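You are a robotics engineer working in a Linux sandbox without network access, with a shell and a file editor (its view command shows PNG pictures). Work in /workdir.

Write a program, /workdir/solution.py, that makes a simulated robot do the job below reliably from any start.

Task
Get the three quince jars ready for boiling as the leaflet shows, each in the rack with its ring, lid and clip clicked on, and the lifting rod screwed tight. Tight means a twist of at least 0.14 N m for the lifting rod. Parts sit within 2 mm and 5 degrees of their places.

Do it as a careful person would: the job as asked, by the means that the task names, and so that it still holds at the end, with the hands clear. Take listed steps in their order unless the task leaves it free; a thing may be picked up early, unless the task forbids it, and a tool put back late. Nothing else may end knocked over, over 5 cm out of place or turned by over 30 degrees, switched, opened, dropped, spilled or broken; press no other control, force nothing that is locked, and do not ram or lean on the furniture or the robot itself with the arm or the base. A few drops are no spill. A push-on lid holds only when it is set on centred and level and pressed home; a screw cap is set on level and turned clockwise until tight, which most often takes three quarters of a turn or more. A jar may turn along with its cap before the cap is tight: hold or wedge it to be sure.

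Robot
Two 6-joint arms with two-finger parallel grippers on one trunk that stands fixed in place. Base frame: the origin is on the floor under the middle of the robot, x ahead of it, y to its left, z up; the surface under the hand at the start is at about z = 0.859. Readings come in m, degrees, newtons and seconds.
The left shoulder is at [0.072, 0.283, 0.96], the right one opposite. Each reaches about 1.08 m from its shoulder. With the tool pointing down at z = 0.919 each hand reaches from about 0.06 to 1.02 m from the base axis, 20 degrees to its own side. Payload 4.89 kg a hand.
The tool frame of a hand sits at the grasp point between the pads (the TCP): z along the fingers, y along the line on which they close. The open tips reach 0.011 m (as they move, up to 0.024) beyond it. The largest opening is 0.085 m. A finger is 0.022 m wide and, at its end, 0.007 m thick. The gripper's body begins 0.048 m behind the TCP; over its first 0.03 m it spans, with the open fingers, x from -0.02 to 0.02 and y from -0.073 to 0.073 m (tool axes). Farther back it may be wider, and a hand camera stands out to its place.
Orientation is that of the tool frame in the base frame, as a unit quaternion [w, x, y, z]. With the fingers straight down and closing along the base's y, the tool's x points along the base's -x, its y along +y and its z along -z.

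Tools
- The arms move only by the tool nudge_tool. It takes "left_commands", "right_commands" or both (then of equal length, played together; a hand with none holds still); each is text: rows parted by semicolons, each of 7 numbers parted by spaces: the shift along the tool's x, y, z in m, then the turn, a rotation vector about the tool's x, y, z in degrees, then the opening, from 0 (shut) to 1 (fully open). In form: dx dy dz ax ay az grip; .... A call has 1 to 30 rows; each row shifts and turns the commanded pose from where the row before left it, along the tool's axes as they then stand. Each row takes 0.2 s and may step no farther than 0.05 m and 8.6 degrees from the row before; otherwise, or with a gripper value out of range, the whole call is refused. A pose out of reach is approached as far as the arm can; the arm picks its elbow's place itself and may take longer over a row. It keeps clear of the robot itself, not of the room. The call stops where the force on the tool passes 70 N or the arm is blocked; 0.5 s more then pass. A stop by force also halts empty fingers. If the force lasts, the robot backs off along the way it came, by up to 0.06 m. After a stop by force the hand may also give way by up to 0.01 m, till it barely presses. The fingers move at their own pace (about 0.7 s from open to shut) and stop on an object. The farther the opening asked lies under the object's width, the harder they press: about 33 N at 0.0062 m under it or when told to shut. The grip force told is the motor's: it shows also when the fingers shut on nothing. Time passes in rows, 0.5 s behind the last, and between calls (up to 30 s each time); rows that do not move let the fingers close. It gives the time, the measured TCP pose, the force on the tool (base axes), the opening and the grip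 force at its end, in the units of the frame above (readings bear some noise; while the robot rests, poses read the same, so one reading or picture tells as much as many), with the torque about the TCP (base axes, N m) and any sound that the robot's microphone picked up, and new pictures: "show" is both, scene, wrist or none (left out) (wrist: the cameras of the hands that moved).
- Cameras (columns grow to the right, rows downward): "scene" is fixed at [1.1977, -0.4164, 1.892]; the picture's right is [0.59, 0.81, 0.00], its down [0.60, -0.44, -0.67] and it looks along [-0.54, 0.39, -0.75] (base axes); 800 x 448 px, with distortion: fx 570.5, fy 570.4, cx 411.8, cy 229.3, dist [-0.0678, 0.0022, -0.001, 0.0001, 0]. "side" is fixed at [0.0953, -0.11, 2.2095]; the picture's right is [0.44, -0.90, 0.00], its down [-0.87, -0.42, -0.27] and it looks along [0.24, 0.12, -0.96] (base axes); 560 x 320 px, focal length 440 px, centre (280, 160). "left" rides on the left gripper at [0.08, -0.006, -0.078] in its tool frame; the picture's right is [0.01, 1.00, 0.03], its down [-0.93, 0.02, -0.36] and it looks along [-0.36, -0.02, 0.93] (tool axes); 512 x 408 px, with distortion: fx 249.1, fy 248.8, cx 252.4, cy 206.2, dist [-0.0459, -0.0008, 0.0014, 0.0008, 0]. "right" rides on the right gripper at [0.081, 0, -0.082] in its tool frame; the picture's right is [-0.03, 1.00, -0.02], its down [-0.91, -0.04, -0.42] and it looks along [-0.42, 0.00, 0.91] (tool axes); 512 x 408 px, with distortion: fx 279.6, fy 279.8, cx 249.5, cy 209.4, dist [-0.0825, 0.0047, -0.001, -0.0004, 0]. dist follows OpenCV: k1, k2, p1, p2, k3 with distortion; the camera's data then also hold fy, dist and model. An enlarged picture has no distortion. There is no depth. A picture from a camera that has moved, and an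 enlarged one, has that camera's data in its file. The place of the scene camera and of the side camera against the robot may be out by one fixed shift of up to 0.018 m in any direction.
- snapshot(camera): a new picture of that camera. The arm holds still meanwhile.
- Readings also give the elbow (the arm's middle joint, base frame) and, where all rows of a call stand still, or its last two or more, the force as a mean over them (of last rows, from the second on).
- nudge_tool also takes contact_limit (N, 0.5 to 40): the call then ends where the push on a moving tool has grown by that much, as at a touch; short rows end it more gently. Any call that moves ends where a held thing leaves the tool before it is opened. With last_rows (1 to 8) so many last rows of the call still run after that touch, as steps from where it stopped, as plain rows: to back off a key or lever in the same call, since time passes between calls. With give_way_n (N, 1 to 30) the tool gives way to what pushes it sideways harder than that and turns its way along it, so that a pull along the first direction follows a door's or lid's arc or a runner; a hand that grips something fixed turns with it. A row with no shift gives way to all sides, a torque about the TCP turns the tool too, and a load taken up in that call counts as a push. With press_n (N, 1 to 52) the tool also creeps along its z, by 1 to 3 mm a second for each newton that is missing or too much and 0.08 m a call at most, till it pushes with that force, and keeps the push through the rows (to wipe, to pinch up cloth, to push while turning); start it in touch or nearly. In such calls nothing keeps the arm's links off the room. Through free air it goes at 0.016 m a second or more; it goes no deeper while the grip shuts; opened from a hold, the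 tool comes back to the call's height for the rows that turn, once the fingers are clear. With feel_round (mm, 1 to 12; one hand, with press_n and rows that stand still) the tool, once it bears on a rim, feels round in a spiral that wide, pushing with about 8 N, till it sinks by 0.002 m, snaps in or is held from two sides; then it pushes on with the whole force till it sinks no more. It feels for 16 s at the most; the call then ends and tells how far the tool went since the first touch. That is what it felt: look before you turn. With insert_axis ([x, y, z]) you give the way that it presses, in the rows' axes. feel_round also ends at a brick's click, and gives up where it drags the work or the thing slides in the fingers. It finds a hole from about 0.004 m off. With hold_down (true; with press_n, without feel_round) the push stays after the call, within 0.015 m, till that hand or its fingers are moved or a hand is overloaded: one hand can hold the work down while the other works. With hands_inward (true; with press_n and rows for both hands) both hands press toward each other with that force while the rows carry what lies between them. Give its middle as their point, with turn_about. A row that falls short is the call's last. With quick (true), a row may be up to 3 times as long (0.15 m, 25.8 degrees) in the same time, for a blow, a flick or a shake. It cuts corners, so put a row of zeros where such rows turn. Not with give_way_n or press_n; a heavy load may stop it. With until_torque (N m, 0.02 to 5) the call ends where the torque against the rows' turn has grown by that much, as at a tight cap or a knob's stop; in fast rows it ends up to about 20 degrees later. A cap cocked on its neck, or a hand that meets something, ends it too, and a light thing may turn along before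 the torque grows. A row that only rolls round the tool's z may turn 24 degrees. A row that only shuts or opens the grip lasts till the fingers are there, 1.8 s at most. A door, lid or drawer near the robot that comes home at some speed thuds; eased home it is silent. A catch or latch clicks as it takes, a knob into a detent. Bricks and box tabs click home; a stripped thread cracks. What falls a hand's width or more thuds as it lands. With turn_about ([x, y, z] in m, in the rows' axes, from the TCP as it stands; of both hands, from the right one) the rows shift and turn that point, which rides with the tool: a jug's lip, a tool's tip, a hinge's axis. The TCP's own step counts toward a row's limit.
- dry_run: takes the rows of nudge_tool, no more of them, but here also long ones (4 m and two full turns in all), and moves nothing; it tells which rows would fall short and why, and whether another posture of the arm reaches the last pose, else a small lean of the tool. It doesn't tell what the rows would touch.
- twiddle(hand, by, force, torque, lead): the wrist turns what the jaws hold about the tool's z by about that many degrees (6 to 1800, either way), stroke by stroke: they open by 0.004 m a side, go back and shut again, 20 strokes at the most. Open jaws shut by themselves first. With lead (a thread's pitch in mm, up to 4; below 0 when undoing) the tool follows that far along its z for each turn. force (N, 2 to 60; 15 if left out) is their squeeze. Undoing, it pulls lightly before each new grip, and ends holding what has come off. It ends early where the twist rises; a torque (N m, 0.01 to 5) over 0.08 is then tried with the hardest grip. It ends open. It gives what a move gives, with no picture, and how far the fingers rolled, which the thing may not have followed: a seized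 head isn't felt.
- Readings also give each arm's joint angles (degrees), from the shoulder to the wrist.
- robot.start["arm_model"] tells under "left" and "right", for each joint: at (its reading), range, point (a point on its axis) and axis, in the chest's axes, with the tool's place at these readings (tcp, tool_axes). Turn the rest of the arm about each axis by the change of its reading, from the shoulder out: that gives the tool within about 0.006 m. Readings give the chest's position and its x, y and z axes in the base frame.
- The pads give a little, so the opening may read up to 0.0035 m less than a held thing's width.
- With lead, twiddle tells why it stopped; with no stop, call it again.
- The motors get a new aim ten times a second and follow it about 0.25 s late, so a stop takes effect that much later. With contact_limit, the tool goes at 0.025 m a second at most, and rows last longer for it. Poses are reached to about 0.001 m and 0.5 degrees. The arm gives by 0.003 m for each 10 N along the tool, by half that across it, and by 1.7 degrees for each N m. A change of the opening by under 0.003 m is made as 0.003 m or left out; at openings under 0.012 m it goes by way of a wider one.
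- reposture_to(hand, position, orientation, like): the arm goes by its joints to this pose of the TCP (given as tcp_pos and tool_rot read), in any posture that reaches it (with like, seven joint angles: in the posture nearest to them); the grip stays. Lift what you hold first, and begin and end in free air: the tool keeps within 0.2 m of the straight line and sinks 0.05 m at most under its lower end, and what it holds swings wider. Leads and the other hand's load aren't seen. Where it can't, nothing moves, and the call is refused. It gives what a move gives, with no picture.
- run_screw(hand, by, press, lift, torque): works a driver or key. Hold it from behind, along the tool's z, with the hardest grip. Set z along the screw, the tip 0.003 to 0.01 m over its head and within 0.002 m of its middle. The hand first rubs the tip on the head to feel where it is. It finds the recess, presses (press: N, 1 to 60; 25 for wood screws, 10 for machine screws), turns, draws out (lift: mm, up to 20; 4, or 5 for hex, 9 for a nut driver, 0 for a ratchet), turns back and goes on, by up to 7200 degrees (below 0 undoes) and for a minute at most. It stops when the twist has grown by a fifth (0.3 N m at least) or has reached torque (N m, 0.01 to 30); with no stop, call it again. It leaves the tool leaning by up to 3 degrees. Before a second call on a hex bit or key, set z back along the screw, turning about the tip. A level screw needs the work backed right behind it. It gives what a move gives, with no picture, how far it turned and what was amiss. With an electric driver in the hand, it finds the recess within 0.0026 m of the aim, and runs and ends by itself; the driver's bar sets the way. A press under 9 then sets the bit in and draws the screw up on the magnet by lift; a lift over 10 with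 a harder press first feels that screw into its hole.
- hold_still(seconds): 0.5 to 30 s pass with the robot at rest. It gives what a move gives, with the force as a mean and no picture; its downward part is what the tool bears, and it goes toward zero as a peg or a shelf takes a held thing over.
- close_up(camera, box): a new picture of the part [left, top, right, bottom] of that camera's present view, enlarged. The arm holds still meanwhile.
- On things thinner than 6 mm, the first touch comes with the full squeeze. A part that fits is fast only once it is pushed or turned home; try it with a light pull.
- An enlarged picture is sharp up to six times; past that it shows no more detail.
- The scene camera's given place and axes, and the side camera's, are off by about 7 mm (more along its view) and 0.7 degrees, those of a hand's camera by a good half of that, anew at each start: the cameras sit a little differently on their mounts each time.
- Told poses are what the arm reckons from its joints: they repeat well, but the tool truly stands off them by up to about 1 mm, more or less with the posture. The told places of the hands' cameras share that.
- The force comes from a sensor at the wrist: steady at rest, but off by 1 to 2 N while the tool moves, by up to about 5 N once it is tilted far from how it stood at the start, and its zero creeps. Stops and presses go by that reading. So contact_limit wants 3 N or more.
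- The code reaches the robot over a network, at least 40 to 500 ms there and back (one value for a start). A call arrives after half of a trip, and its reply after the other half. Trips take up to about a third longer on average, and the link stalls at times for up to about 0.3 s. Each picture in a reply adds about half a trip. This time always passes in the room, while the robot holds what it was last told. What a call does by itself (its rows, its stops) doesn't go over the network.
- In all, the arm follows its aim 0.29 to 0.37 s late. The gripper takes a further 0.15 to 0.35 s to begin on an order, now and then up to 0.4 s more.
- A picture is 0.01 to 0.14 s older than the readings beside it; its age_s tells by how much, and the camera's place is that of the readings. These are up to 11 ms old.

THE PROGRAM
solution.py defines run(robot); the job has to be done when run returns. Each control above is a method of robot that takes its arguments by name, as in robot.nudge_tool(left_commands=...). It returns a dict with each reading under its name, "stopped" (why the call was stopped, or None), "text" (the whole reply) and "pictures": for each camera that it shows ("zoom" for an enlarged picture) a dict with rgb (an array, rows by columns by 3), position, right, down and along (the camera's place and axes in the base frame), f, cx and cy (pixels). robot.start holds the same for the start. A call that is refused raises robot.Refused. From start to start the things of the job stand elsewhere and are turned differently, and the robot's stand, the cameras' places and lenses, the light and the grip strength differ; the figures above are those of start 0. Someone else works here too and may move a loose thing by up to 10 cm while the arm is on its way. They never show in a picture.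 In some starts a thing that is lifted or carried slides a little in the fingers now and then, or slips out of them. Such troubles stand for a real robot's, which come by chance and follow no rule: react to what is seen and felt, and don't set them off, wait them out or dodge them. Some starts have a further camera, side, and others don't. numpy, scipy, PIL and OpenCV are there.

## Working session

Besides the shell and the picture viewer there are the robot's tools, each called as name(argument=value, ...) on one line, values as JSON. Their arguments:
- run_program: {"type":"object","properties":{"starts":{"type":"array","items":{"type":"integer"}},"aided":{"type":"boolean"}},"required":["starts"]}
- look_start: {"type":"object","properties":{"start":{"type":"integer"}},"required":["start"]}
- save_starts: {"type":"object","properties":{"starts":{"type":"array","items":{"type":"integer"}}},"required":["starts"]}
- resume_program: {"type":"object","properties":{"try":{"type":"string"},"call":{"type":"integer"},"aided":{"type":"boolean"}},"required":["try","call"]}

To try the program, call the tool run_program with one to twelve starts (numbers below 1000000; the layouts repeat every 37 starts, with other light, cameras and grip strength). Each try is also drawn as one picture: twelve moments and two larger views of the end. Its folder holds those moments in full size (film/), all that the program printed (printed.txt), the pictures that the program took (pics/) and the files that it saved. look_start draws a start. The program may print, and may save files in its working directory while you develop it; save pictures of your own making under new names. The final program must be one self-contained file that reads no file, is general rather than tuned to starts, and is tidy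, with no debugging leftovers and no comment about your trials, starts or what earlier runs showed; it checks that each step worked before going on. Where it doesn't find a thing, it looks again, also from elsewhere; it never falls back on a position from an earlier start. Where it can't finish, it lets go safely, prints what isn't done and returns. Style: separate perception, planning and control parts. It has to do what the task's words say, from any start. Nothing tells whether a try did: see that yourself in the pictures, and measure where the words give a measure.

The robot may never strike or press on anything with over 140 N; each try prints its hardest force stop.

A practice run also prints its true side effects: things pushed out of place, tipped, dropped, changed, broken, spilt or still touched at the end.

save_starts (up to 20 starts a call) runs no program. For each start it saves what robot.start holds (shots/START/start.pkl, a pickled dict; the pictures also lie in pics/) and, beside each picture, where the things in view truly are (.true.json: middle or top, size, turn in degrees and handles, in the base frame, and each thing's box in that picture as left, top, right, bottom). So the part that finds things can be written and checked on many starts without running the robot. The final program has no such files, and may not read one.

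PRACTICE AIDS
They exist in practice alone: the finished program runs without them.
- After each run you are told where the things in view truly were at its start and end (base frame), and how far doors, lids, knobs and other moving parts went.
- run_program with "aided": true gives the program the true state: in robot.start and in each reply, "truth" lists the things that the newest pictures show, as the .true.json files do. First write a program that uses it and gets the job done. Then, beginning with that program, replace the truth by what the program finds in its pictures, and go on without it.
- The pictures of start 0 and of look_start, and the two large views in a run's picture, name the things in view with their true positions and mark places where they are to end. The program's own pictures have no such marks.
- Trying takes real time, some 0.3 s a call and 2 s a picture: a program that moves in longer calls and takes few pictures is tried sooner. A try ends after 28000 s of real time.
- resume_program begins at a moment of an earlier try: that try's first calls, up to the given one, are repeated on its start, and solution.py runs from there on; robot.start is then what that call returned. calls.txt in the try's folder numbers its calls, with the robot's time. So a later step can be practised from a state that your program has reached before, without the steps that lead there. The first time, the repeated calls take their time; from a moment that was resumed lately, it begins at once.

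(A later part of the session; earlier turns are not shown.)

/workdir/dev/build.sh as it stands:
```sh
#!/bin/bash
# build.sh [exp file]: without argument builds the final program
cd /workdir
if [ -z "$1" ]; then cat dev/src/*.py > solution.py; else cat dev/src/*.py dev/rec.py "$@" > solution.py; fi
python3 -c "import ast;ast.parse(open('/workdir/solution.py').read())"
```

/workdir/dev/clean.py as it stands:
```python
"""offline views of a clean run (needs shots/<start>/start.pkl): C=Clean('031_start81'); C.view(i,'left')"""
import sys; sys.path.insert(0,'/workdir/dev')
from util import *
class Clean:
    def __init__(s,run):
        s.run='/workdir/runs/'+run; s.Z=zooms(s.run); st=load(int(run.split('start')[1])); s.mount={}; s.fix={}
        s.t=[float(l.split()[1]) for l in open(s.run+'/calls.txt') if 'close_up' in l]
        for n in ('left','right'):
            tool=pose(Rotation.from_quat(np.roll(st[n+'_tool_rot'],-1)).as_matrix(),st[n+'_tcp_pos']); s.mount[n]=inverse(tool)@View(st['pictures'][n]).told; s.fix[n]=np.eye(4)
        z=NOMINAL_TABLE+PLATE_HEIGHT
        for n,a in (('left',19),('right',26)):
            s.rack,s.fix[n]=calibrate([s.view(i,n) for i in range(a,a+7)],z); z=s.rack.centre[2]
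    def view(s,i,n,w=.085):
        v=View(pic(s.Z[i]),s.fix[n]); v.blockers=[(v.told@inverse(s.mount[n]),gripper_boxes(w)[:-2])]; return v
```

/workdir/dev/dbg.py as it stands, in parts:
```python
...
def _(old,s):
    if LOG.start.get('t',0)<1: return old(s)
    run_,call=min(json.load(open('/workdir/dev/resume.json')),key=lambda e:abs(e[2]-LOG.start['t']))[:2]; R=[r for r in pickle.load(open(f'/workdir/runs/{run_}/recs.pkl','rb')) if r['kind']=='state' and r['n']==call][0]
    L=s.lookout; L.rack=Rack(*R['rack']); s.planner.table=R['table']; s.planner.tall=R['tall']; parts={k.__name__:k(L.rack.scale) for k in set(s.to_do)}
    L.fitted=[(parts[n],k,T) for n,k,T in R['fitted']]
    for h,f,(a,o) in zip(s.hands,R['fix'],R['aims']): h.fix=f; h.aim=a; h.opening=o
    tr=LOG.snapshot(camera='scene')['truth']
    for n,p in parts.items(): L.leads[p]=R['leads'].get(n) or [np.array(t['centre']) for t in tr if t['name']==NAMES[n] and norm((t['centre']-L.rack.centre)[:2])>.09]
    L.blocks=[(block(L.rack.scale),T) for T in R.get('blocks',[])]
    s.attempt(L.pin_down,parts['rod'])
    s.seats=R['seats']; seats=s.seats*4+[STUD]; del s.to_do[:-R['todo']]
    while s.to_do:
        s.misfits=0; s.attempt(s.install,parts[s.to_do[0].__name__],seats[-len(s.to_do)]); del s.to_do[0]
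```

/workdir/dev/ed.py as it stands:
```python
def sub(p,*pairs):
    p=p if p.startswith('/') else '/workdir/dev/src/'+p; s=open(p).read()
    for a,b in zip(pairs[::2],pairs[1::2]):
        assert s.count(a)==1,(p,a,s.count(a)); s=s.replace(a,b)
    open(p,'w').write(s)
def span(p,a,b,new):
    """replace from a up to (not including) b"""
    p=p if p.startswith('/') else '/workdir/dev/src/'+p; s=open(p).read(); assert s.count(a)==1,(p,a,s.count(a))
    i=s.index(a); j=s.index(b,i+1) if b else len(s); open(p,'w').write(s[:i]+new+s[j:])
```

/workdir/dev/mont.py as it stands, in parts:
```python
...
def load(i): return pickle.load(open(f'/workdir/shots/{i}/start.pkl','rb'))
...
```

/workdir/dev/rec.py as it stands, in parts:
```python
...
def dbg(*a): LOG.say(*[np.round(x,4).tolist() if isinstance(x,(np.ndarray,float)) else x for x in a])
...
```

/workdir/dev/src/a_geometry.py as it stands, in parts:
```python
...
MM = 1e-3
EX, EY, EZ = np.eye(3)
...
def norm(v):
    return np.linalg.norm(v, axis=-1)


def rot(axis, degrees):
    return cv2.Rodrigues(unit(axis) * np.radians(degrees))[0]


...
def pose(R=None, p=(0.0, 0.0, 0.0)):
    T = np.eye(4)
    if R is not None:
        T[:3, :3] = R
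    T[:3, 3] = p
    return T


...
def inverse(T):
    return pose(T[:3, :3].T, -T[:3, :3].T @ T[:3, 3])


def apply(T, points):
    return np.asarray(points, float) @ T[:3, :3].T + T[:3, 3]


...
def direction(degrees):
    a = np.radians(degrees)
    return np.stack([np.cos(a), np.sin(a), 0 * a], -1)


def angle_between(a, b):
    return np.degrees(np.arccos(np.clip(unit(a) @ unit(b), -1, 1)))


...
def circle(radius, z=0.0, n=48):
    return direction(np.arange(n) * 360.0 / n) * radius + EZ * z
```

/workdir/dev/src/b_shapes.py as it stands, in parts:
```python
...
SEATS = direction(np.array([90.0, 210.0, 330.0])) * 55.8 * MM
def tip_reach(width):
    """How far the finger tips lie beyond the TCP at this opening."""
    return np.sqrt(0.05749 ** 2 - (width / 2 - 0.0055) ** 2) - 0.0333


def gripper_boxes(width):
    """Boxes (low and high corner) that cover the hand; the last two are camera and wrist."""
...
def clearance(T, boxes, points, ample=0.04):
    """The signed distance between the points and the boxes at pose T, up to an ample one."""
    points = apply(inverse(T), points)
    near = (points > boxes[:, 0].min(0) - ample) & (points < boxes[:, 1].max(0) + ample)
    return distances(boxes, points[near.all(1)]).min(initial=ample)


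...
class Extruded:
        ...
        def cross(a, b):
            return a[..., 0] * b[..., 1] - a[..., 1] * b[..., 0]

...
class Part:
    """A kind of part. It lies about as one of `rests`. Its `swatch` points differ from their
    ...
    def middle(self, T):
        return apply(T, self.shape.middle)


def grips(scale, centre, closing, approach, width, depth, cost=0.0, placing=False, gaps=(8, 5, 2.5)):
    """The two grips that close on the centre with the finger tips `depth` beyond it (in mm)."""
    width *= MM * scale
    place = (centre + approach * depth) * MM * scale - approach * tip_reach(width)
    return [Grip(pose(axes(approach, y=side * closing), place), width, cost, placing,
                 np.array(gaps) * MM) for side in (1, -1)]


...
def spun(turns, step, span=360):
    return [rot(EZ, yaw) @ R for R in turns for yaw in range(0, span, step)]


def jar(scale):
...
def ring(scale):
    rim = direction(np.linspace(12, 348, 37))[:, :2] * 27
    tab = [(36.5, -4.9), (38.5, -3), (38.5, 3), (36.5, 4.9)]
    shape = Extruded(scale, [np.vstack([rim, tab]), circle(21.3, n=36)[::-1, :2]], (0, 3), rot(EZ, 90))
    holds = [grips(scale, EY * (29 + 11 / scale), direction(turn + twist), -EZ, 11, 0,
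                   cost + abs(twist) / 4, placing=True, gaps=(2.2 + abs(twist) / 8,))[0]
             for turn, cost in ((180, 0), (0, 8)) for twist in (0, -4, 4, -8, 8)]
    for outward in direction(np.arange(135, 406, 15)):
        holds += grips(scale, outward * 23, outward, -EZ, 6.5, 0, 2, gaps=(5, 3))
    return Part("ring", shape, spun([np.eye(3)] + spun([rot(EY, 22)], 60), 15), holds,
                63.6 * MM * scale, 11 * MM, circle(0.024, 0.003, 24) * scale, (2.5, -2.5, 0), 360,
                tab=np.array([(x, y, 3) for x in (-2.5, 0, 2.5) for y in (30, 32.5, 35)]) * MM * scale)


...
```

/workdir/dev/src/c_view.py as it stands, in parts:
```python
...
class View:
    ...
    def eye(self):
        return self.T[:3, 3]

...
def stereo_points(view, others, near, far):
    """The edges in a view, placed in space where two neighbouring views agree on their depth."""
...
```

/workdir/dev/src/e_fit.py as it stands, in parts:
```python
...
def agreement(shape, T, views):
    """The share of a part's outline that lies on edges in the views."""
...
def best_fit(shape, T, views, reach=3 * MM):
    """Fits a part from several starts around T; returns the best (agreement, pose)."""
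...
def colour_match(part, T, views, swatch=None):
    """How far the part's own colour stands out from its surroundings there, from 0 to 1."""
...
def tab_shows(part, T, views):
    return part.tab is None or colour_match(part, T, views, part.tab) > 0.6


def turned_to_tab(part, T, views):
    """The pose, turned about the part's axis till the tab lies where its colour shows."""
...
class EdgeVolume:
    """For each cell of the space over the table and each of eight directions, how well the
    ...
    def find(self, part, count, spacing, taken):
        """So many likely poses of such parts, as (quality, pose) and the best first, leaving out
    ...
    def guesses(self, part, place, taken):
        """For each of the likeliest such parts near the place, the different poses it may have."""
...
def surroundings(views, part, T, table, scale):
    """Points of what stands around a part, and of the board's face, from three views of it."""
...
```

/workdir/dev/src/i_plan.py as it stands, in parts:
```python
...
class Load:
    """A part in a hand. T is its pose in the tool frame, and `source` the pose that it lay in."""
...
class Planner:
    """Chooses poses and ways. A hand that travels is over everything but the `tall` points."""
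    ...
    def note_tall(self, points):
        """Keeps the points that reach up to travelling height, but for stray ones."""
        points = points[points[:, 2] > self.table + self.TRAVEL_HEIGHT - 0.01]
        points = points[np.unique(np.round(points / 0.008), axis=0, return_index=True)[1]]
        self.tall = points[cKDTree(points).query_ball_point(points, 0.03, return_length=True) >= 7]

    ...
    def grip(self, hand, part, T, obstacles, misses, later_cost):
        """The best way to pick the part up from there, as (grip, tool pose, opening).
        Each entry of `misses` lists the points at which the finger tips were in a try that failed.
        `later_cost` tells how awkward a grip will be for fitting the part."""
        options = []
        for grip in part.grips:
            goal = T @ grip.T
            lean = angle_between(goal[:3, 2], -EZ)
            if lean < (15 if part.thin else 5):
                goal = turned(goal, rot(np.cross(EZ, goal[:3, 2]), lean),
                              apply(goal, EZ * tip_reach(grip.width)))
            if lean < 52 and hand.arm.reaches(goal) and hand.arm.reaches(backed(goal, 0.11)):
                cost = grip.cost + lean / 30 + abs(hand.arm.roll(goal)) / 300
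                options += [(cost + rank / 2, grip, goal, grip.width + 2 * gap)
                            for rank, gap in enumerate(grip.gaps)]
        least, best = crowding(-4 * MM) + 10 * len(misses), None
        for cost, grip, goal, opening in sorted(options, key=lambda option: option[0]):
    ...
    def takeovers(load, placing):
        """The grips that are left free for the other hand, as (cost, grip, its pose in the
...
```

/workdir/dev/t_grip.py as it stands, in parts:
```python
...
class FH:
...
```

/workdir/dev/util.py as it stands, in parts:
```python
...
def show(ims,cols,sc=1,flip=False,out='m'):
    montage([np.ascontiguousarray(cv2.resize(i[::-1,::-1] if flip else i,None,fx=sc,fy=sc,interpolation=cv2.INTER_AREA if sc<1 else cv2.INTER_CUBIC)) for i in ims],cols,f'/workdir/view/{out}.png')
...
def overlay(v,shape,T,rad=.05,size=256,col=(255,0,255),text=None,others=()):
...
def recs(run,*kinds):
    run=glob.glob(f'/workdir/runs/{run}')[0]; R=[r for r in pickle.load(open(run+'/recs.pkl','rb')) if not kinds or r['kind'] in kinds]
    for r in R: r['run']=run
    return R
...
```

View /workdir/view/m.png

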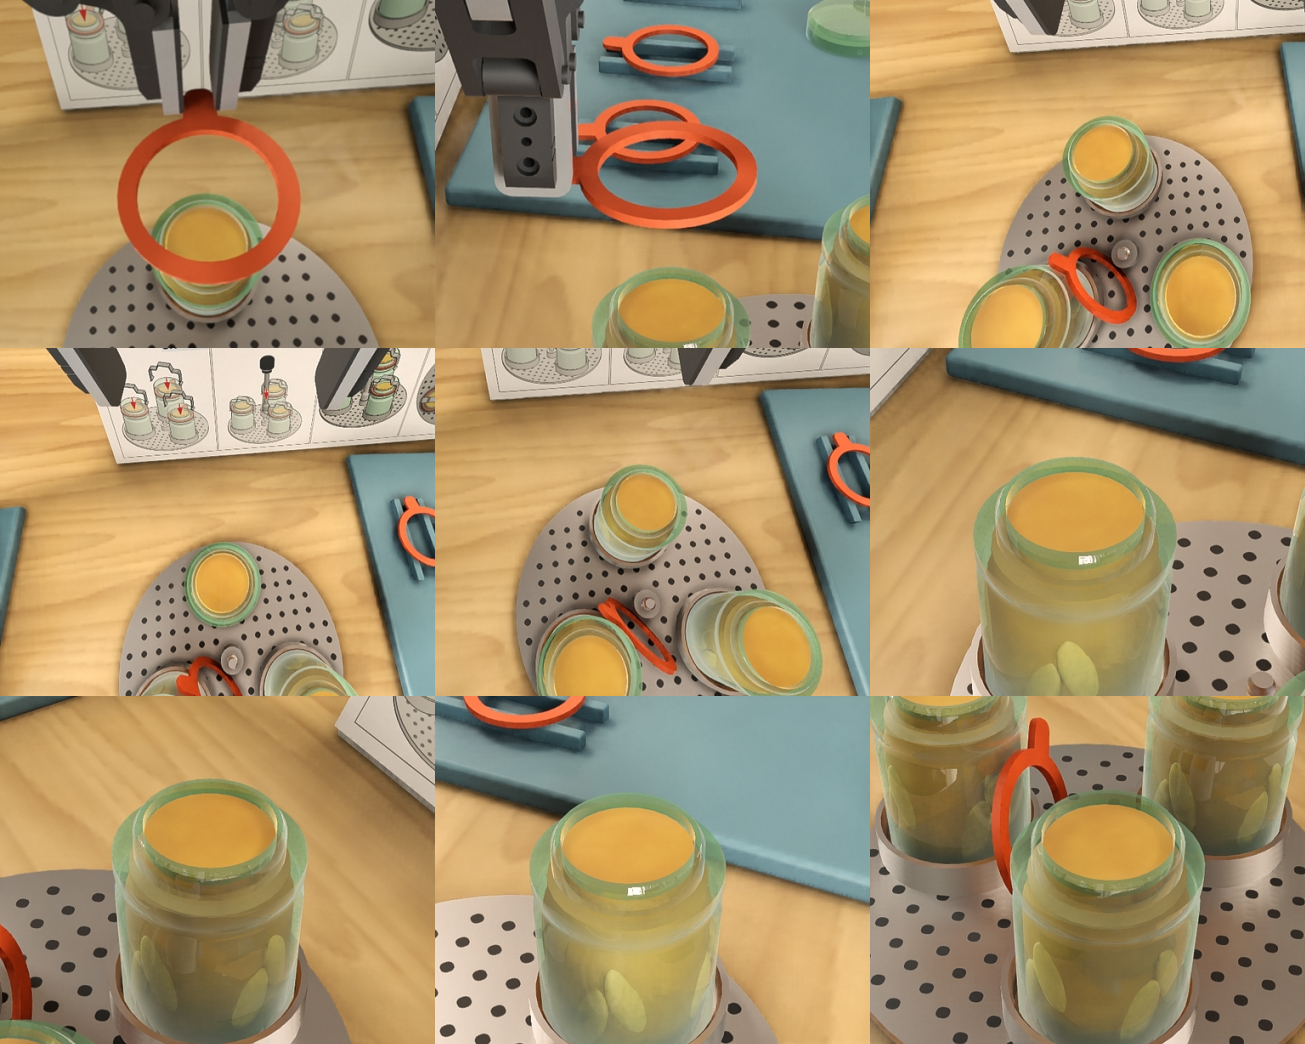

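```bash
cd /workdir; wc -l dev/src/*.py | tail -1; cat > dev/t_edge.py <<'E'
import sys; sys.path.insert(0,'/workdir/dev')
from clean import *
C=Clean('031_start80'); part=ring(C.rack.scale)
if len(sys.argv)>1: part.rests+=spun([rot(EY,50),rot(EY,75)],15)
views=[C.view(i,'left') for i in (145,146,147)]
for place in (np.array([.632,.088,.9]),):
    t=time.process_time()
    vol=EdgeVolume(views,place[:2]-.08,place[:2]+.08,C.rack.table)
    for q,T in vol.find(part,42,.009,[])[:14]: print(round(q,2),part.middle(T),round(angle_between(T[:3,2],EZ)),round(agreement(part.shape,T,views),2),round(colour_match(part,T,views),2))
    for g in vol.guesses(part,place,[]): print([(part.middle(T).round(3).tolist(),round(angle_between(T[:3,2],EZ))) for T in g[:3]])
    print(time.process_time()-t)
E
python3 dev/t_edge.py; python3 dev/t_edge.py 1; ls dev/old; ls runs | head -30 | tr '\n' ' '
```

```text
 2075 total
0.66 [0.627 0.093 0.921] 1 0.73 0.0
0.65 [0.627 0.089 0.921] 1 0.73 0.0
0.65 [0.636 0.086 0.921] 1 0.7 0.0
0.64 [0.631 0.095 0.921] 1 0.7 0.0
0.64 [0.63  0.095 0.921] 1 0.72 0.0
0.64 [0.628 0.086 0.921] 1 0.71 0.0
0.64 [0.634 0.084 0.921] 1 0.71 0.0
0.64 [0.629 0.085 0.921] 1 0.71 0.0
0.64 [0.633 0.095 0.921] 1 0.71 0.0
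0.64 [0.631 0.084 0.921] 1 0.71 0.0
0.63 [0.628 0.094 0.922] 1 0.71 0.0
0.63 [0.636 0.094 0.921] 1 0.69 0.0
0.62 [0.637 0.091 0.921] 1 0.69 0.0
0.61 [0.638 0.09  0.921] 1 0.69 0.0
[([0.627, 0.093, 0.921], 1), ([0.627, 0.089, 0.921], 1), ([0.636, 0.086, 0.921], 1)]
[([0.56, 0.038, 0.922], 2), ([0.558, 0.037, 0.922], 2), ([0.556, 0.034, 0.918], 10)]
2.10484486
1.23 [0.566 0.095 0.887] 73 0.73 1.0
0.95 [0.562 0.094 0.889] 75 0.47 1.0
0.66 [0.627 0.093 0.921] 1 0.73 0.0
0.66 [0.567 0.092 0.886] 76 0.33 0.74
0.65 [0.627 0.089 0.921] 1 0.73 0.0
0.65 [0.636 0.086 0.921] 1 0.7 0.0
0.64 [0.631 0.095 0.921] 1 0.7 0.0
0.64 [0.63  0.095 0.921] 1 0.72 0.0
0.64 [0.628 0.086 0.921] 1 0.71 0.0
0.64 [0.634 0.084 0.921] 1 0.71 0.0
0.64 [0.629 0.085 0.921] 1 0.71 0.0
0.64 [0.633 0.095 0.921] 1 0.71 0.0
0.64 [0.631 0.084 0.921] 1 0.71 0.0
0.63 [0.628 0.094 0.922] 1 0.71 0.0
[([0.566, 0.095, 0.887], 73), ([0.562, 0.094, 0.889], 75), ([0.567, 0.092, 0.886], 76)]
[([0.627, 0.093, 0.921], 1), ([0.627, 0.089, 0.921], 1), ([0.636, 0.086, 0.921], 1)]
[([0.56, 0.038, 0.922], 2), ([0.558, 0.037, 0.922], 2), ([0.556, 0.034, 0.918], 10)]
2.253397744000001
cal_test.py
exp1.py
exp2.py
exp3.py
exp4.py
exp5.py
exp6.py
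exp7.py
lib0.py
src0
src017
src020
src021
src022
src026
src027
src028
src031
src033
src035
src042
t1.py
t2.py
t3.py
003_start0 004_start15 004_start22 005_start15 006_start29 007_start29 008_start29 009_start29 010_start29 011_start29 012_start14 012_start15 012_start18 012_start2 012_start25 012_start32 012_start36 012_start6 013_start37 013_start39 013_start43 013_start45 013_start51 013_start52 013_start55 013_start58 013_start62 013_start64 013_start69 013_start73 
```

```bash
cd /workdir; grep -n -i "ring" dev/old/exp[2-5].py | cut -c1-220 | head -30; grep -n -i -A14 "ring" runs/006_start29/log.txt | cut -c1-200 | head -60
```

```text
dev/old/exp2.py:28:    for k,j in enumerate(get('rubber ring')):
dev/old/exp2.py:29:        p=P(j); over(R,p,0); j=fresh(R,'rubber ring',p); p=P(j)-direction(j['yaw'])*6*MM*s; yaw=wrap(j['yaw'],180); R.grip(.054*s+.01)
dev/old/exp2.py:31:        R.look_at(p,.045); R.grip(.054*s-(.001,.002,.004)[k]); R.look_at(p,.045); R.move(shifted(g,EZ*.1)); R.look_at(p+EZ*.1,.045); R.look(); dbg(tru('rubber ring',R.aim[:3,3])[0])
dev/old/exp2.py:32:        put(R,apply(R.rack,SEATS[k]*s)+EZ*(64*MM*s-3.5*MM+tipz(.054*s)),0,0,c[2]+.15); R.grip(.054*s+.01); R.move(shifted(R.aim,EZ*.07)); R.look(); dbg(tru('rubber ring',R.aim[:3,3])[0])
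dev/old/exp2.py:39:    j=[t for t in get('spring clip') if t['tilt']==0][0]; p=P(j); yaw=wrap(j['yaw'],180)+180-360*(wrap(j['yaw'],180)>0)
dev/old/exp3.py:9:        R.look_at(p,.045); R.look(); t=tru('rubber ring',p)[0]; dbg(tag,t['centre'],t['yaw'],t['tilt'],'tcp',R.tool[:3,3],R.width,R.read('finger_force'))
dev/old/exp3.py:11:        p=np.array(p); R.move(pose(DOWN,p+EZ*.08)); R.look(); j=tru('rubber ring',p)[0]; d=direction(j['yaw']); p=P(j)-d*6*MM*s; Rt=rot(EZ,wrap(j['yaw'],180))@DOWN
dev/old/exp4.py:15:        p=np.array(p); over(R,p,0); j=fresh(R,'rubber ring',p); d=direction(j['yaw']); yaw=wrap(j['yaw'],180); sg=np.sign(d@direction(yaw))
dev/old/exp4.py:17:        put(R,J[k]+EX*sg*.040+EZ*(64*MM*s-1.2*MM+tipz(.011)),0); R.grip(.02); R.move(shifted(R.aim,EZ*.05)); R.look_at(J[k]+EZ*.06,.05); dbg(fresh(R,'rubber ring',J[k]+EZ*.06))
dev/old/exp4.py:25:    g=pose(rot(EZ,74)@DOWN,p+EZ*(.020-.009+tipz(.012))); L.move(shifted(g,EZ*.02)); L.settle(shifted(g,EZ*.02)); L.move(shifted(L.aim,-EZ*.02),contact_limit=5); L.grip(0); L.move(shifted(L.aim,EZ*.05),
dev/old/exp4.py:28:        L.move(shifted(L.aim,-EZ*.002),step=.001); t=fresh(L,'spring clip',q); dbg(i,(L.tool[:3,3]-q)*1000,L.read('force'),t['centre'],t['size'],t['tilt'])
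dev/old/exp4.py:31:    L.move(shifted(L.aim,EZ*.008)); L.grip(.03); L.move(shifted(L.aim,EZ*.06)); dbg(fresh(L,'spring clip',q),tru('glass lid',q)[0]); R.look_at(J[0]+EZ*.07,.04); L.look_at(J[0]+EZ*.07,.05)
dev/old/exp5.py:15:        p=np.array(p); over(R,p,0); j=fresh(R,'rubber ring',p); d=direction(j['yaw']); yaw=wrap(j['yaw'],180); sg=np.sign(d@direction(yaw))
dev/old/exp5.py:17:        put(R,J[k]+EX*sg*.040+EZ*(64*MM*s-1.2*MM+tipz(.011)),0); R.grip(.02); R.move(shifted(R.aim,EZ*.05)); R.look_at(J[k]+EZ*.06,.05); dbg(fresh(R,'rubber ring',J[k]+EZ*.06))
110:{'name': 'rubber ring', 'centre': [0.556, -0.183, 0.946], 'size': [0.065, 0.053, 0.003], 'yaw': -15.0, 'tilt': 1, 'foot_top_z': [0.944, 0.948]}
111-#102 [172s] t=152.1 nudge_tool {'right_commands': 6} p=[0.5412, 0.0041, 1.0264] F=[-0.6, 0.0, 0.0] M=[0.02, -0.11, 0.01] w=0.0525 ff=0.1 | heard: thud
112-#103 [173s] t=153.2 nudge_tool {'right_commands': 1} p=[0.5412, 0.0033, 0.9927] F=[-0.6, -0.1, 0.1] M=[0.01, -0.06, 0.05] w=0.0525 ff=0.0
113-#104 [173s] t=None snapshot {'camera': 'right'}
114-#105 [174s] t=154.6 nudge_tool {'right_commands': 1} p=[0.5413, 0.0031, 0.9753] F=[-0.6, -0.3, 0.3] M=[0.04, -0.1, 0.04] w=0.0521 ff=0.0
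115-#106 [175s] t=155.7 nudge_tool {'right_commands': 1} p=[0.5416, 0.0039, 0.9753] F=[-0.5, -0.1, 0.2] M=[0.01, -0.08, 0.04] w=0.0521 ff=0.1
116-#107 [178s] t=158.7 nudge_tool {'right_commands': 12, 'contact_limit': 4} p=[0.5413, 0.0041, 0.9591] F=[-0.3, 0.0, 1.2] M=[-0.02, -0.05, 0.03] w=0.0525 ff=0.3 STOP: stopped in row 12 (right hand):
117-  z err [-0.1362, 0.4205, 1.3745]
118-#108 [179s] t=None snapshot {'camera': 'right'}
119-#109 [181s] t=160.3 nudge_tool {'right_commands': 1} p=[0.5413, 0.0041, 0.9591] F=[-0.2, -0.3, 0.4] M=[0.04, -0.01, 0.03] w=0.0634 ff=0.1
120-#110 [182s] t=161.6 nudge_tool {'right_commands': 2} p=[0.5409, 0.0035, 1.0298] F=[-0.3, -0.5, 0.0] M=[0.06, -0.04, 0.04] w=0.0634 ff=0.1
121-#111 [182s] t=None snapshot {'camera': 'right'}
122:{'name': 'rubber ring', 'centre': [0.556, -0.183, 0.891], 'size': [0.065, 0.053, 0.003], 'yaw': -16.0, 'tilt': 0, 'foot_top_z': [0.89, 0.892]}
123-#112 [184s] t=164.6 nudge_tool {'right_commands': 9} p=[0.542, -0.2707, 1.0768] F=[-0.3, -0.4, -0.2] M=[0.05, -0.04, 0.02] w=0.0634 ff=0.0
124-#113 [185s] t=None snapshot {'camera': 'right'}
125-#114 [186s] t=166.0 nudge_tool {'right_commands': 1} p=[0.5421, -0.2702, 1.0768] F=[-0.1, -0.4, -0.2] M=[0.05, 0.0, 0.03] w=0.0634 ff=0.0
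126-#115 [187s] t=167.7 nudge_tool {'right_commands': 4} p=[0.5367, -0.2691, 0.9229] F=[0.0, -0.6, -0.1] M=[0.06, 0.0, 0.02] w=0.0634 ff=0.2
127-#116 [188s] t=168.7 nudge_tool {'right_commands': 1} p=[0.5372, -0.269, 0.9224] F=[-0.2, -0.5, 0.0] M=[0.03, -0.04, 0.02] w=0.0634 ff=0.1
128-#117 [189s] t=169.8 nudge_tool {'right_commands': 1} p=[0.5359, -0.2693, 0.9235] F=[0.2, -0.3, 0.0] M=[0.02, 0.03, 0.03] w=0.0634 ff=0.0
129-#118 [190s] t=170.9 nudge_tool {'right_commands': 1} p=[0.5358, -0.2693, 0.9234] F=[0.0, -0.8, -0.3] M=[0.1, -0.01, 0.02] w=0.0634 ff=0.0
130-#119 [190s] t=171.9 nudge_tool {'right_commands': 1} p=[0.5366, -0.2685, 0.9225] F=[-0.6, 0.1, 0.3] M=[-0.04, -0.09, 0.01] w=0.0634 ff=0.1
131-#120 [192s] t=173.4 nudge_tool {'right_commands': 1, 'contact_limit': 5} p=[0.5366, -0.2683, 0.9073] F=[-0.4, -0.7, 0.1] M=[0.09, -0.04, 0.01] w=0.0634 ff=0.0
132-#121 [192s] t=None close_up {'camera': 'right', 'box': [116, 178, 353, 367]}
133-#122 [194s] t=175.0 nudge_tool {'right_commands': 1} p=[0.5366, -0.2683, 0.9075] F=[-0.3, -0.7, 0.0] M=[0.09, -0.04, 0.02] w=0.0515 ff=0.5
134-#123 [195s] t=None close_up {'camera': 'right', 'box': [117, 178, 353, 366]}
135-#124 [198s] t=176.8 nudge_tool {'right_commands': 3} p=[0.536, -0.2684, 1.0084] F=[-0.1, -0.5, -0.3] M=[0.06, -0.02, 0.0] w=0.0512 ff=0.0
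136-#125 [199s] t=None close_up {'camera': 'right', 'box': [118, 178, 352, 365]}
--
138:{'name': 'rubber ring', 'centre': [0.542, -0.269, 0.891], 'size': [0.065, 0.053, 0.003], 'yaw': -10.0, 'tilt': 0, 'foot_top_z': [0.89, 0.892]}
139-#127 [202s] t=180.4 nudge_tool {'right_commands': 9} p=[0.4697, 0.0674, 1.0254] F=[0.0, -0.5, 0.1] M=[0.05, -0.02, 0.03] w=0.0512 ff=0.0
140-#128 [202s] t=181.4 nudge_tool {'right_commands': 1} p=[0.4723, 0.066, 0.9926] F=[0.1, 0.1, 0.6] M=[0.0, -0.01, 0.04] w=0.0512 ff=0.2
141-#129 [203s] t=None snapshot {'camera': 'right'}
142-#130 [204s] t=182.8 nudge_tool {'right_commands': 1} p=[0.4723, 0.0663, 0.9757] F=[-0.6, -0.1, 0.1] M=[0.0, -0.08, 0.03] w=0.0512 ff=0.1
143-#131 [205s] t=183.9 nudge_tool {'right_commands': 1} p=[0.4722, 0.0662, 0.9759] F=[-0.7, -0.3, 0.3] M=[0.02, -0.08, 0.04] w=0.0512 ff=0.1
144-#132 [206s] t=185.0 nudge_tool {'right_commands': 1} p=[0.4713, 0.0668, 0.9748] F=[-0.2, -0.4, -0.3] M=[0.04, -0.04, 0.02] w=0.0512 ff=0.0
145-#133 [206s] t=186.0 nudge_tool {'right_commands': 1} p=[0.4731, 0.0667, 0.9756] F=[-0.5, -0.1, -0.1] M=[0.01, -0.07, 0.03] w=0.0512 ff=0.0
146-#134 [207s] t=187.1 nudge_tool {'right_commands': 1} p=[0.4717, 0.0665, 0.9758] F=[-0.1, -0.1, -0.1] M=[0.05, -0.01, 0.03] w=0.0512 ff=0.0
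147-#135 [210s] t=190.1 nudge_tool {'right_commands': 12, 'contact_limit': 4} p=[0.4718, 0.067, 0.9607] F=[0.1, -0.2, 0.6] M=[0.05, -0.04, 0.02] w=0.0512 ff=0.1 STOP: stopped in row 11 (right hand): t
148-  z err [-0.1556, 0.3516, 3.2957]
149-#136 [211s] t=None snapshot {'camera': 'right'}
150-#137 [212s] t=191.9 nudge_tool {'right_commands': 1} p=[0.4717, 0.067, 0.9608] F=[-0.4, 0.3, 0.2] M=[-0.05, -0.07, 0.03] w=0.0634 ff=0.1
151-#138 [214s] t=193.2 nudge_tool {'right_commands': 2} p=[0.4715, 0.0666, 1.0304] F=[-0.5, -0.5, -0.5] M=[0.07, -0.09, 0.04] w=0.0637 ff=0.1
152-#139 [214s] t=None snapshot {'camera': 'right'}
153:{'name': 'rubber ring', 'centre': [0.556, -0.183, 0.891], 'size': [0.065, 0.053, 0.003], 'yaw': -16.0, 'tilt': 0, 'foot_top_z': [0.89, 0.892]}
154-#140 [217s] t=197.0 nudge_tool {'right_commands': 12} p=[0.5299, -0.3502, 1.0768] F=[-0.1, -0.1, 0.3] M=[0.0, 0.0, 0.03] w=0.0634 ff=0.0
155-#141 [218s] t=None snapshot {'camera': 'right'}
156-#142 [219s] t=198.4 nudge_tool {'right_commands': 1} p=[0.5298, -0.35, 1.0769] F=[-0.5, -0.3, 0.2] M=[0.03, -0.05, 0.04] w=0.0634 ff=0.0
157-#143 [220s] t=200.1 nudge_tool {'right_commands': 4} p=[0.5354, -0.35, 0.9233] F=[0.3, 0.0, 0.6] M=[0.02, 0.04, 0.02] w=0.0634 ff=0.1
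158-#144 [221s] t=201.1 nudge_tool {'right_commands': 1} p=[0.5363, -0.3498, 0.9236] F=[0.0, -0.2, 0.4] M=[0.02, -0.01, 0.01] w=0.0634 ff=0.2
159-#145 [222s] t=202.2 nudge_tool {'right_commands': 1} p=[0.5354, -0.3504, 0.9224] F=[0.1, -0.2, 0.2] M=[0.04, 0.0, 0.03] w=0.0634 ff=0.1
160-#146 [223s] t=203.2 nudge_tool {'right_commands': 1} p=[0.5365, -0.3496, 0.9234] F=[-0.5, -0.3, 0.4] M=[0.07, -0.03, 0.01] w=0.0634 ff=0.0
161-#147 [224s] t=204.3 nudge_tool {'right_commands': 1} p=[0.5357, -0.3504, 0.9226] F=[-0.3, -0.1, 0.2] M=[0.03, -0.04, 0.03] w=0.0634 ff=0.0
162-#148 [226s] t=205.8 nudge_tool {'right_commands': 1, 'contact_limit': 5} p=[0.5357, -0.3504, 0.9073] F=[-0.1, 0.2, -0.1] M=[-0.03, -0.02, 0.02] w=0.0634 ff=0.0
163-#149 [226s] t=None close_up {'camera': 'right', 'box': [117, 177, 360, 371]}
164-#150 [230s] t=208.2 nudge_tool {'right_commands': 1} p=[0.5357, -0.3504, 0.9074] F=[-0.1, 0.0, -0.1] M=[0.0, -0.01, 0.02] w=0.0495 ff=0.7
165-#151 [231s] t=None close_up {'camera': 'right', 'box': [117, 177, 360, 371]}
166-#152 [234s] t=210.0 nudge_tool {'right_commands': 3} p=[0.5354, -0.3501, 1.0086] F=[0.0, 0.1, 0.2] M=[-0.01, 0.01, -0.01] w=0.0492 ff=0.1
167-#153 [234s] t=None close_up {'camera': 'right', 'box': [118, 177, 358, 368]}
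--
169:{'name': 'rubber ring', 'centre': [0.53, -0.352, 0.891], 'size': [0.065, 0.053, 0.003], 'yaw': 179.0, 'tilt': 0, 'foot_top_z': [0.89, 0.892]}
```

```bash
cd /workdir; sed -n 5,30p dev/old/exp3.py | cut -c1-260; grep -v "^#" runs/007_start29/log.txt | cut -c1-200 | head -30
```

```text
    except Exception as e: print(e)
    robot=Rec(robot); link=Link(robot); L=Hand(link,'left'); R=Hand(link,'right'); s=.989
    P=lambda t:np.array(t['centre'])
    def st(tag,p):
        R.look_at(p,.045); R.look(); t=tru('rubber ring',p)[0]; dbg(tag,t['centre'],t['yaw'],t['tilt'],'tcp',R.tool[:3,3],R.width,R.read('finger_force'))
    for mode,p in (('across6',[0.556,-0.182,0.891]),('across10',[0.556,-0.182,0.891]),('across2',[0.556,-0.182,0.891]),('tab',[0.542,-0.27,0.891]),('wall',[0.53,-0.35,0.891])):
        p=np.array(p); R.move(pose(DOWN,p+EZ*.08)); R.look(); j=tru('rubber ring',p)[0]; d=direction(j['yaw']); p=P(j)-d*6*MM*s; Rt=rot(EZ,wrap(j['yaw'],180))@DOWN
        if mode.startswith('across'): w=.054*s-int(mode[6:])*MM; w0=.064; q=p+EZ*(-6*MM+tipz(w))
        if mode=='tab': w=0; w0=.02; q=p+d*.040+EZ*(-1.2*MM+tipz(.011))
        if mode=='wall': w=0; w0=.018; q=p+Rt[:,1]*.0222+EZ*(-1.2*MM+tipz(.011))
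        g=pose(Rt,q); R.grip(w0); R.move(shifted(g,EZ*.015)); R.settle(shifted(g,EZ*.015)); R.move(shifted(R.aim,-EZ*.015),step=.003,contact_limit=4)
        R.grip(w); st(mode+' shut',p); R.move(shifted(R.aim,EZ*.02),step=.005); st(' up',p+EZ*.02); robot.hold_still(seconds=6); st(' later',p+EZ*.02)
        a=R.aim; R.move(shifted(a,[0,.045,.01]),a); st(' shaken',p+EZ*.02)
        R.move(shifted(R.aim,-EZ*.02),step=.003,contact_limit=4); R.grip(w0); R.move(shifted(R.aim,EZ*.05))
across6 shut [0.556, -0.182, 0.891] -15.0 0 tcp [0.5506, -0.1806, 0.907] 0.0475 0.6
 up [0.556, -0.182, 0.891] -15.0 0 tcp [0.5508, -0.1805, 0.9272] 0.0472 0.0
 later [0.556, -0.182, 0.891] -15.0 0 tcp [0.5508, -0.1805, 0.9272] 0.0472 0.0
 shaken [0.556, -0.182, 0.891] -15.0 0 tcp [0.5505, -0.18, 0.927] 0.0472 0.1
across10 shut [0.556, -0.182, 0.891] -15.0 0 tcp [0.5506, -0.1807, 0.9075] 0.0439 0.8
 up [0.555, -0.181, 0.891] -13.0 0 tcp [0.5503, -0.1807, 0.9269] 0.0432 0.0
 later [0.555, -0.181, 0.891] -13.0 0 tcp [0.5503, -0.1807, 0.9269] 0.0432 0.0
 shaken [0.555, -0.181, 0.891] -13.0 0 tcp [0.55, -0.1809, 0.927] 0.0432 0.1
across2 shut [0.555, -0.181, 0.891] -13.0 0 tcp [0.5497, -0.1791, 0.9053] 0.0515 0.8
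 up [0.555, -0.181, 0.891] -13.0 0 tcp [0.5493, -0.1794, 0.9254] 0.0512 0.1
 later [0.555, -0.181, 0.891] -13.0 0 tcp [0.5493, -0.1794, 0.9254] 0.0512 0.1
 shaken [0.555, -0.181, 0.891] -13.0 0 tcp [0.5497, -0.1798, 0.9256] 0.0512 0.0
tab shut [0.542, -0.27, 0.891] -10.0 0 tcp [0.5752, -0.2752, 0.9142] 0.0112 32.9
 up [0.542, -0.27, 0.911] -10.0 0 tcp [0.5754, -0.2755, 0.9346] 0.0112 32.7
 later [0.542, -0.27, 0.911] -10.0 0 tcp [0.5754, -0.2755, 0.9346] 0.0112 32.7
 shaken [0.542, -0.27, 0.911] -10.0 0 tcp [0.5754, -0.2755, 0.9342] 0.0112 32.6
wall shut [0.527, -0.348, 0.894] 175.0 13 tcp [0.5365, -0.3277, 0.9147] 0.0 26.3
 up [0.527, -0.348, 0.891] 175.0 0 tcp [0.5361, -0.3276, 0.9349] 0.0 26.2
 later [0.527, -0.348, 0.891] 175.0 0 tcp [0.5361, -0.3276, 0.9349] 0.0 26.2
 shaken [0.527, -0.348, 0.891] 175.0 0 tcp [0.5358, -0.3285, 0.9343] 0.0 25.5
```

```bash
cd /workdir; cat > dev/t_edge2.py <<'E'
import sys; sys.path.insert(0,'/workdir/dev')
from clean import *
import os
if not os.path.exists('/tmp/edge.pkl'):
    C=Clean('031_start80'); part=ring(C.rack.scale); part.rests+=spun([rot(EY,50),rot(EY,75)],15)
    views=[C.view(i,'left') for i in (145,146,147)]; place=np.array([.632,.088,.9])
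    vol=EdgeVolume(views,place[:2]-.08,place[:2]+.08,C.rack.table)
    T=vol.guesses(part,place,[])[0][0]; print([colour_match(part,T@pose(rot(EZ,a)),views,part.tab).__round__(1) for a in range(0,360,8)])
    sc,T=best_fit(part.shape,turned_to_tab(part,T,views),views); print(sc,tab_shows(part,T,views))
    show([overlay(v,part.shape,T,.05,400) for v in views+[C.view(151,'left')]],4,.8,True)
    pickle.dump((T,C.rack.T,C.rack.scale,surroundings(views,part,T,C.rack.table,C.rack.scale)),open('/tmp/edge.pkl','wb'))
T,RT,s,obs=pickle.load(open('/tmp/edge.pkl','rb')); print(inverse(RT)@T,s)
jars=np.vstack([apply(RT@pose(p=q*s),jar(s).shape.cloud) for q in SEATS])
def room(g,gap):
    goal=T@g.T; lean=angle_between(goal[:3,2],-EZ)
    if lean>50: return -99,lean
    return clearance(goal,gripper_boxes(g.width+2*gap*MM),jars)/MM,lean
out=[]
for a,off,tilt,tw in itertools.product(range(0,360,15),(0,12,-12,20,-20,28,-28),(0,20,-20),(0,20,-20)):
    ap=direction(a); side=np.cross(EZ,ap); o=max(abs(off)-8,0)
    c=side*off-ap*np.sqrt(24**2-o**2)+EZ*1.5; R=rot(side,tilt)@rot(ap,tw)
    for g in grips(s,c,R@EZ,R@ap,3,4): out.append((*room(g,3),'faces',a,off,tilt,tw))
for a,l in itertools.product(range(0,360,15),(30,45,-30,-45)):
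    o=direction(a)
    for f in (1,-1):
      for g in grips(s,o*23+EZ*1.5,o,rot(o,l)@EZ*f,6.5,3): out.append((*room(g,3),'wall',a,l,f))
    for f in (1,-1):
      R=rot(np.cross(EZ,o),l)
      for g in grips(s,o*23.5+EZ*1.5,R@o,R@EZ*f,6.5,4): out.append((*room(g,3),'wall2',a,l,f))
for l,off in itertools.product((30,60,90,120,150),(0,7,-7)):
    ap=rot(EX,-l)@-EZ
    for g in grips(s,EY*35+EZ*1.5+np.cross(EX,ap)*off,EX,ap,11,3): out.append((*room(g,2.2),'tab',l,off))
for k in ('faces','wall','wall2','tab'):
    for e in sorted([e for e in out if e[2]==k],reverse=True)[:16:2]: print(round(e[0],1),round(e[1]),*e[2:])
for e in sorted([e for e in out if e[2]=='faces' and e[5]==0 and e[6]==0],reverse=True)[:6:2]: print(round(e[0],1),round(e[1]),*e[2:])
E
python3 dev/t_edge2.py
```

```text
[0.1, 0.1, 0.1, 0.1, 0.3, 1.0, 1.0, 1.0, 1.0, 0.7, 0.8, 0.8, 0.7, 0.3, 0.1, 0.2, 0.1, 0.0, 0.0, 0.0, 0.0, 0.0, 0.0, 0.0, 0.0, 0.0, 0.0, 0.0, 0.0, 0.0, 0.1, 0.1, 0.2, 0.2, 0.3, 0.3, 0.3, 0.3, 0.2, 0.2, 0.1, 0.1, 0.1, 0.1, 0.1]
0.8579732440316555 True
[[-0.257 -0.614  0.746 -0.012]
 [ 0.67   0.444  0.596 -0.016]
 [-0.697  0.653  0.297  0.025]
 [ 0.     0.     0.     1.   ]] 0.9559264701806234
4.3 46 faces 345 -12 -20 -20
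2.5 3 faces 315 -20 20 -20
2.1 39 faces 330 -20 -20 -20
2.1 22 faces 330 -20 0 -20
2.0 13 faces 330 -12 20 -20
1.3 22 faces 330 -12 0 -20
1.3 46 faces 345 -20 -20 20
1.1 22 faces 330 -20 0 0
-8.3 31 wall 210 45 -1
-8.3 30 wall 60 -45 -1
-11.1 36 wall 75 -45 -1
-11.6 28 wall 225 45 -1
-13.1 43 wall 225 30 -1
-13.8 44 wall 210 30 -1
-13.8 38 wall 195 45 -1
-13.9 28 wall 45 -45 -1
-1.3 28 wall2 315 -45 -1
-1.4 43 wall2 315 -30 -1
-5.5 31 wall2 300 -45 -1
-5.5 44 wall2 300 -30 -1
-5.7 30 wall2 150 45 -1
-6.1 31 wall2 120 45 -1
-6.2 43 wall2 135 30 -1
-6.3 28 wall2 135 45 -1
-4.1 49 tab 90 -7
-4.3 44 tab 60 0
-5.2 44 tab 60 7
-6.3 49 tab 90 0
-6.5 49 tab 90 7
-7.0 44 tab 60 -7
-99 86 tab 150 7
-99 86 tab 150 0
1.1 22 faces 330 -20 0 0
1.1 33 faces 345 -12 0 0
-1.8 17 faces 315 12 0 0
```

View /workdir/view/m.png

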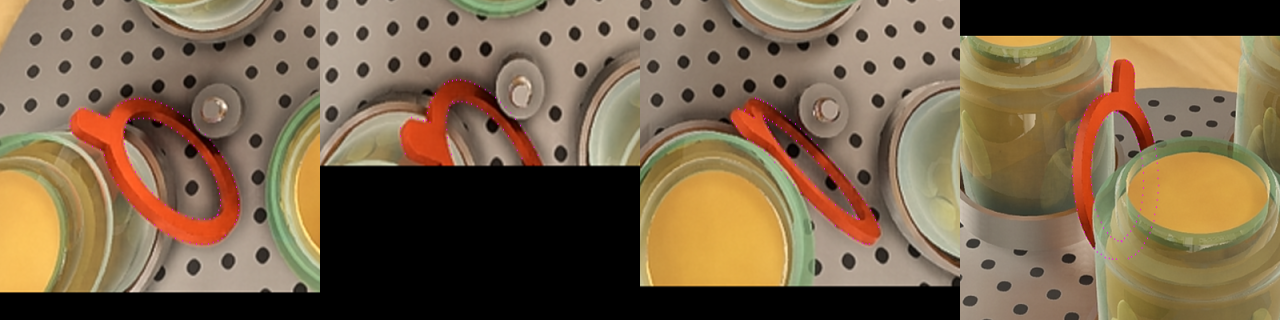

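```bash
cd /workdir; python3 - <<'E'
import sys; sys.path.insert(0,'dev')
from ed import *
sub('b_shapes.py','''    return Part("ring", shape, spun([np.eye(3)] + spun([rot(EY, 22)], 60), 15), holds,
                63.6 * MM * scale, 11 * MM, circle(0.024, 0.003, 24) * scale, (2.5, -2.5, 0), 360,
''','''    for turn, side, (x, y) in itertools.product(range(0, 360, 10), (1, -1), ((23.5, 12), (21, 20))):
        R = rot(EZ, turn)
        holds += grips(scale, R @ [x, side * y, 1.5], EZ, R @ -EX, 3, 4, 2, gaps=(5, 3))
    rests = spun([np.eye(3)] + spun([rot(EY, 22)], 60) + [rot(EY, 50), rot(EY, 75)], 15)
    return Part("ring", shape, rests, holds, 63.6 * MM * scale, 11 * MM,
                circle(0.024, 0.003, 24) * scale, (2.5, -2.5, 0), 360,
''')
sub('i_plan.py','(15 if part.thin else 5)','(15 if part.thin and grip.placing else 5)')
sub('/workdir/dev/dbg.py',"    for h,f,(a,o) in zip(s.hands,R['fix'],R['aims']): h.fix=f; h.aim=a; h.opening=o\n","    for h,f,ao in zip(s.hands,R['fix'],R['aims']): h.fix=f; h.aim,h.opening=ao or (h.aim,h.opening)\n")
E
sed -n 320,329p runs/031_start80/calls.txt
cat > dev/mkstate80.py <<'E'
import sys; sys.path.insert(0,'/workdir/dev')
from clean import *
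C=Clean('031_start80'); P=Planner(); pts=[]; fix=dict(C.fix); C.fix={n:np.eye(4) for n in fix}
for k in range(6):
    V=[C.view(3*k+i,'left' if k<3 else 'right') for i in range(3)]; print([v.eye.round(2) for v in V]); pts.append(stereo_points(V[1],V[::2],.18,1.))
P.note_tall(np.vstack(pts)); print(len(P.tall)); r=C.rack; S=apply(r.T,SEATS*r.scale); print(S)
seats=[int(np.argmin(norm(S[:,:2]-p))) for p in ([.632,.09],[.546,.124],[.56,.033])]
st=dict(kind='state',n=326,table=r.table,rack=(r.T,r.scale,(0,1,2)),fitted=[('jar',k,pose(p=SEATS[k]*r.scale)) for k in range(3)],tall=P.tall,fix=[fix['left'],fix['right']],aims=[None,None],leads={'ring':[np.array([.632,.09,.95]),np.array([.655,-.17,.875]),np.array([.655,-.087,.875])]},todo=10,seats=seats)
pickle.dump([st],open('/workdir/runs/031_start80/recs.pkl','wb')); json.dump([['031_start80',326,612.]],open('/workdir/dev/resume.json','w'))
E
python3 dev/mkstate80.py; cat dev/t_grip.py
```

```text
320 593.7 s nudge_tool
321 594.1 s close_up
322 594.8 s close_up
323 600.1 s nudge_tool
324 602.8 s nudge_tool
325 604.7 s nudge_tool
326 610.0 s nudge_tool
327 615.2 s nudge_tool
328 615.7 s close_up
329 617.7 s nudge_tool
[array([0.43, 0.15, 1.27]), array([0.41, 0.16, 1.22]), array([0.41, 0.21, 1.22])]
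[array([0.47, 0.09, 1.35]), array([0.44, 0.09, 1.3 ]), array([0.44, 0.15, 1.3 ])]
[array([0.47, 0.38, 1.35]), array([0.44, 0.38, 1.3 ]), array([0.44, 0.43, 1.3 ])]
[array([ 0.43, -0.15,  1.26]), array([ 0.41, -0.15,  1.21]), array([ 0.41, -0.21,  1.21])]
[array([ 0.47, -0.09,  1.35]), array([ 0.44, -0.09,  1.3 ]), array([ 0.44, -0.15,  1.3 ])]
[array([ 0.47, -0.37,  1.35]), array([ 0.44, -0.37,  1.3 ]), array([ 0.44, -0.43,  1.3 ])]
1749
[[0.632 0.091 0.862]
 [0.546 0.125 0.862]
 [0.559 0.033 0.862]]
import sys; sys.path.insert(0,'/workdir/dev')
from util import *
class FH:
    def __init__(s,name,n=0):
        st=load(n); s.name=name; s.arm=Arm(st['arm_model'][name],np.array(st['chest position'])); s.side=1 if name=='left' else -1; s.load=None; s.width=.085
    boxes=Hand.boxes
def setup(run,n=None):
    R=recs(run); S=[r for r in R if r['kind']=='sighting' and (n is None or r['n']<=n)][-1]; st=[r for r in R if r['kind']=='state' and r['n']<=S['n']][-1]
    P=Planner(); P.table=S['table']; P.tall=st['tall']; return S,st,P,part_of(S)
```

```bash
cd /workdir; python3 - <<'E'
import sys; sys.path.insert(0,'dev')
from t_grip import *
T,RT,s,obs=pickle.load(open('/tmp/edge.pkl','rb')); part=ring(s)
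st=pickle.load(open('runs/031_start80/recs.pkl','rb'))[0]; P=Planner(); P.table=st['table']; P.tall=st['tall']
jars=np.vstack([apply(RT@pose(p=q*s),jar(s).shape.cloud) for q in SEATS])
def later(g): return 1 if P.takeovers(Load(part,g,inverse(g.T),g.width,T),True) else 10
for o in (jars,np.vstack([jars,obs])):
    t=time.process_time()
    g,goal,op=P.grip(FH('left',80),part,T,o,[],later); print(g.width,op,angle_between(goal[:3,2],-EZ),later(g),clearance(goal,gripper_boxes(op),jars),apply(g.T,EZ*tip_reach(g.width)),time.process_time()-t)
E
dev/build.sh dev/dbg.py
```

```text
0.0028677794105418705 0.00886777941054187 21.58461069231209 1 0.0010935817629741608 [-0.024 -0.008  0.001] 0.7502295070000001
0.0028677794105418705 0.00886777941054187 21.58461069231209 1 0.0010935817629741608 [-0.024 -0.008  0.001] 0.8050756290000001
```

resume_program(try="031_start80", call=326, aided=true)

```text
start 80: the program ran to its end; ended at 1992 s after 534 calls; force stops 0; side effects: none; picture: runs/043_start80/film.png
truly, at the start (base frame, m): bottling rack middle [0.579, 0.083, 0.869], turned -82.0 degrees; bottling jar middle [0.417, 0.439, 0.901], turned 123.0 degrees; rubber ring middle [0.677, -0.094, 0.875], turned 13.0 degrees; glass lid middle [0.48, -0.085, 0.872], turned -26.0 degrees; bottling jar middle [0.658, 0.413, 0.901], turned -135.0 degrees; rubber ring middle [0.679, -0.177, 0.875], turned -2.0 degrees; glass lid middle [0.49, -0.166, 0.872], turned 80.0 degrees; bottling jar middle [0.717, 0.337, 0.894], turned 102.0 degrees; rubber ring middle [0.687, -0.262, 0.875], turned -1.0 degrees; glass lid middle [0.577, -0.229, 0.872], turned -30.0 degrees; spring clip middle [0.482, 0.229, 0.86], turned -167.0 degrees; spring clip middle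 [0.56, 0.382, 0.871], turned -20.0 degrees; spring clip middle [0.655, 0.5, 0.871], turned 57.0 degrees; lifting rod middle [0.445, 0.338, 0.872], turned 115.0 degrees; bottling rack left board middle [0.542, 0.395, 0.874], turned -81.0 degrees; bottling rack right board middle [0.612, -0.178, 0.864], turned -88.0 degrees
truly, at the end (base frame, m): bottling rack middle [0.579, 0.083, 0.869], turned -82.0 degrees; bottling jar middle [0.547, 0.124, 0.897], turned 76.0 degrees; rubber ring middle [0.565, 0.035, 0.924], turned 9.0 degrees; glass lid middle [0.632, 0.09, 0.932], turned -37.0 degrees; bottling jar middle [0.632, 0.09, 0.897], turned 174.0 degrees; rubber ring middle [0.552, 0.125, 0.924], turned 9.0 degrees; glass lid middle [0.546, 0.124, 0.932], turned 103.0 degrees; bottling jar middle [0.56, 0.033, 0.897], turned 80.0 degrees; rubber ring middle [0.637, 0.091, 0.924], turned 10.0 degrees; glass lid middle [0.559, 0.033, 0.932], turned 18.0 degrees; spring clip middle [0.632, 0.09, 0.932], turned 98.0 degrees; spring clip middle [0.547, 0.124, 0.932], turned 98.0 degrees; spring clip middle [0.56, 0.033, 0.932], turned 98.0 degrees; lifting rod middle [0.579, 0.083, 0.943], turned 172.0 degrees; bottling rack left board middle [0.542, 0.395, 0.874], turned -81.0 degrees
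Trying again: the clip slipped out of the fingers.
All three jars are closed in the rack, and the lifting rod is tight.
```

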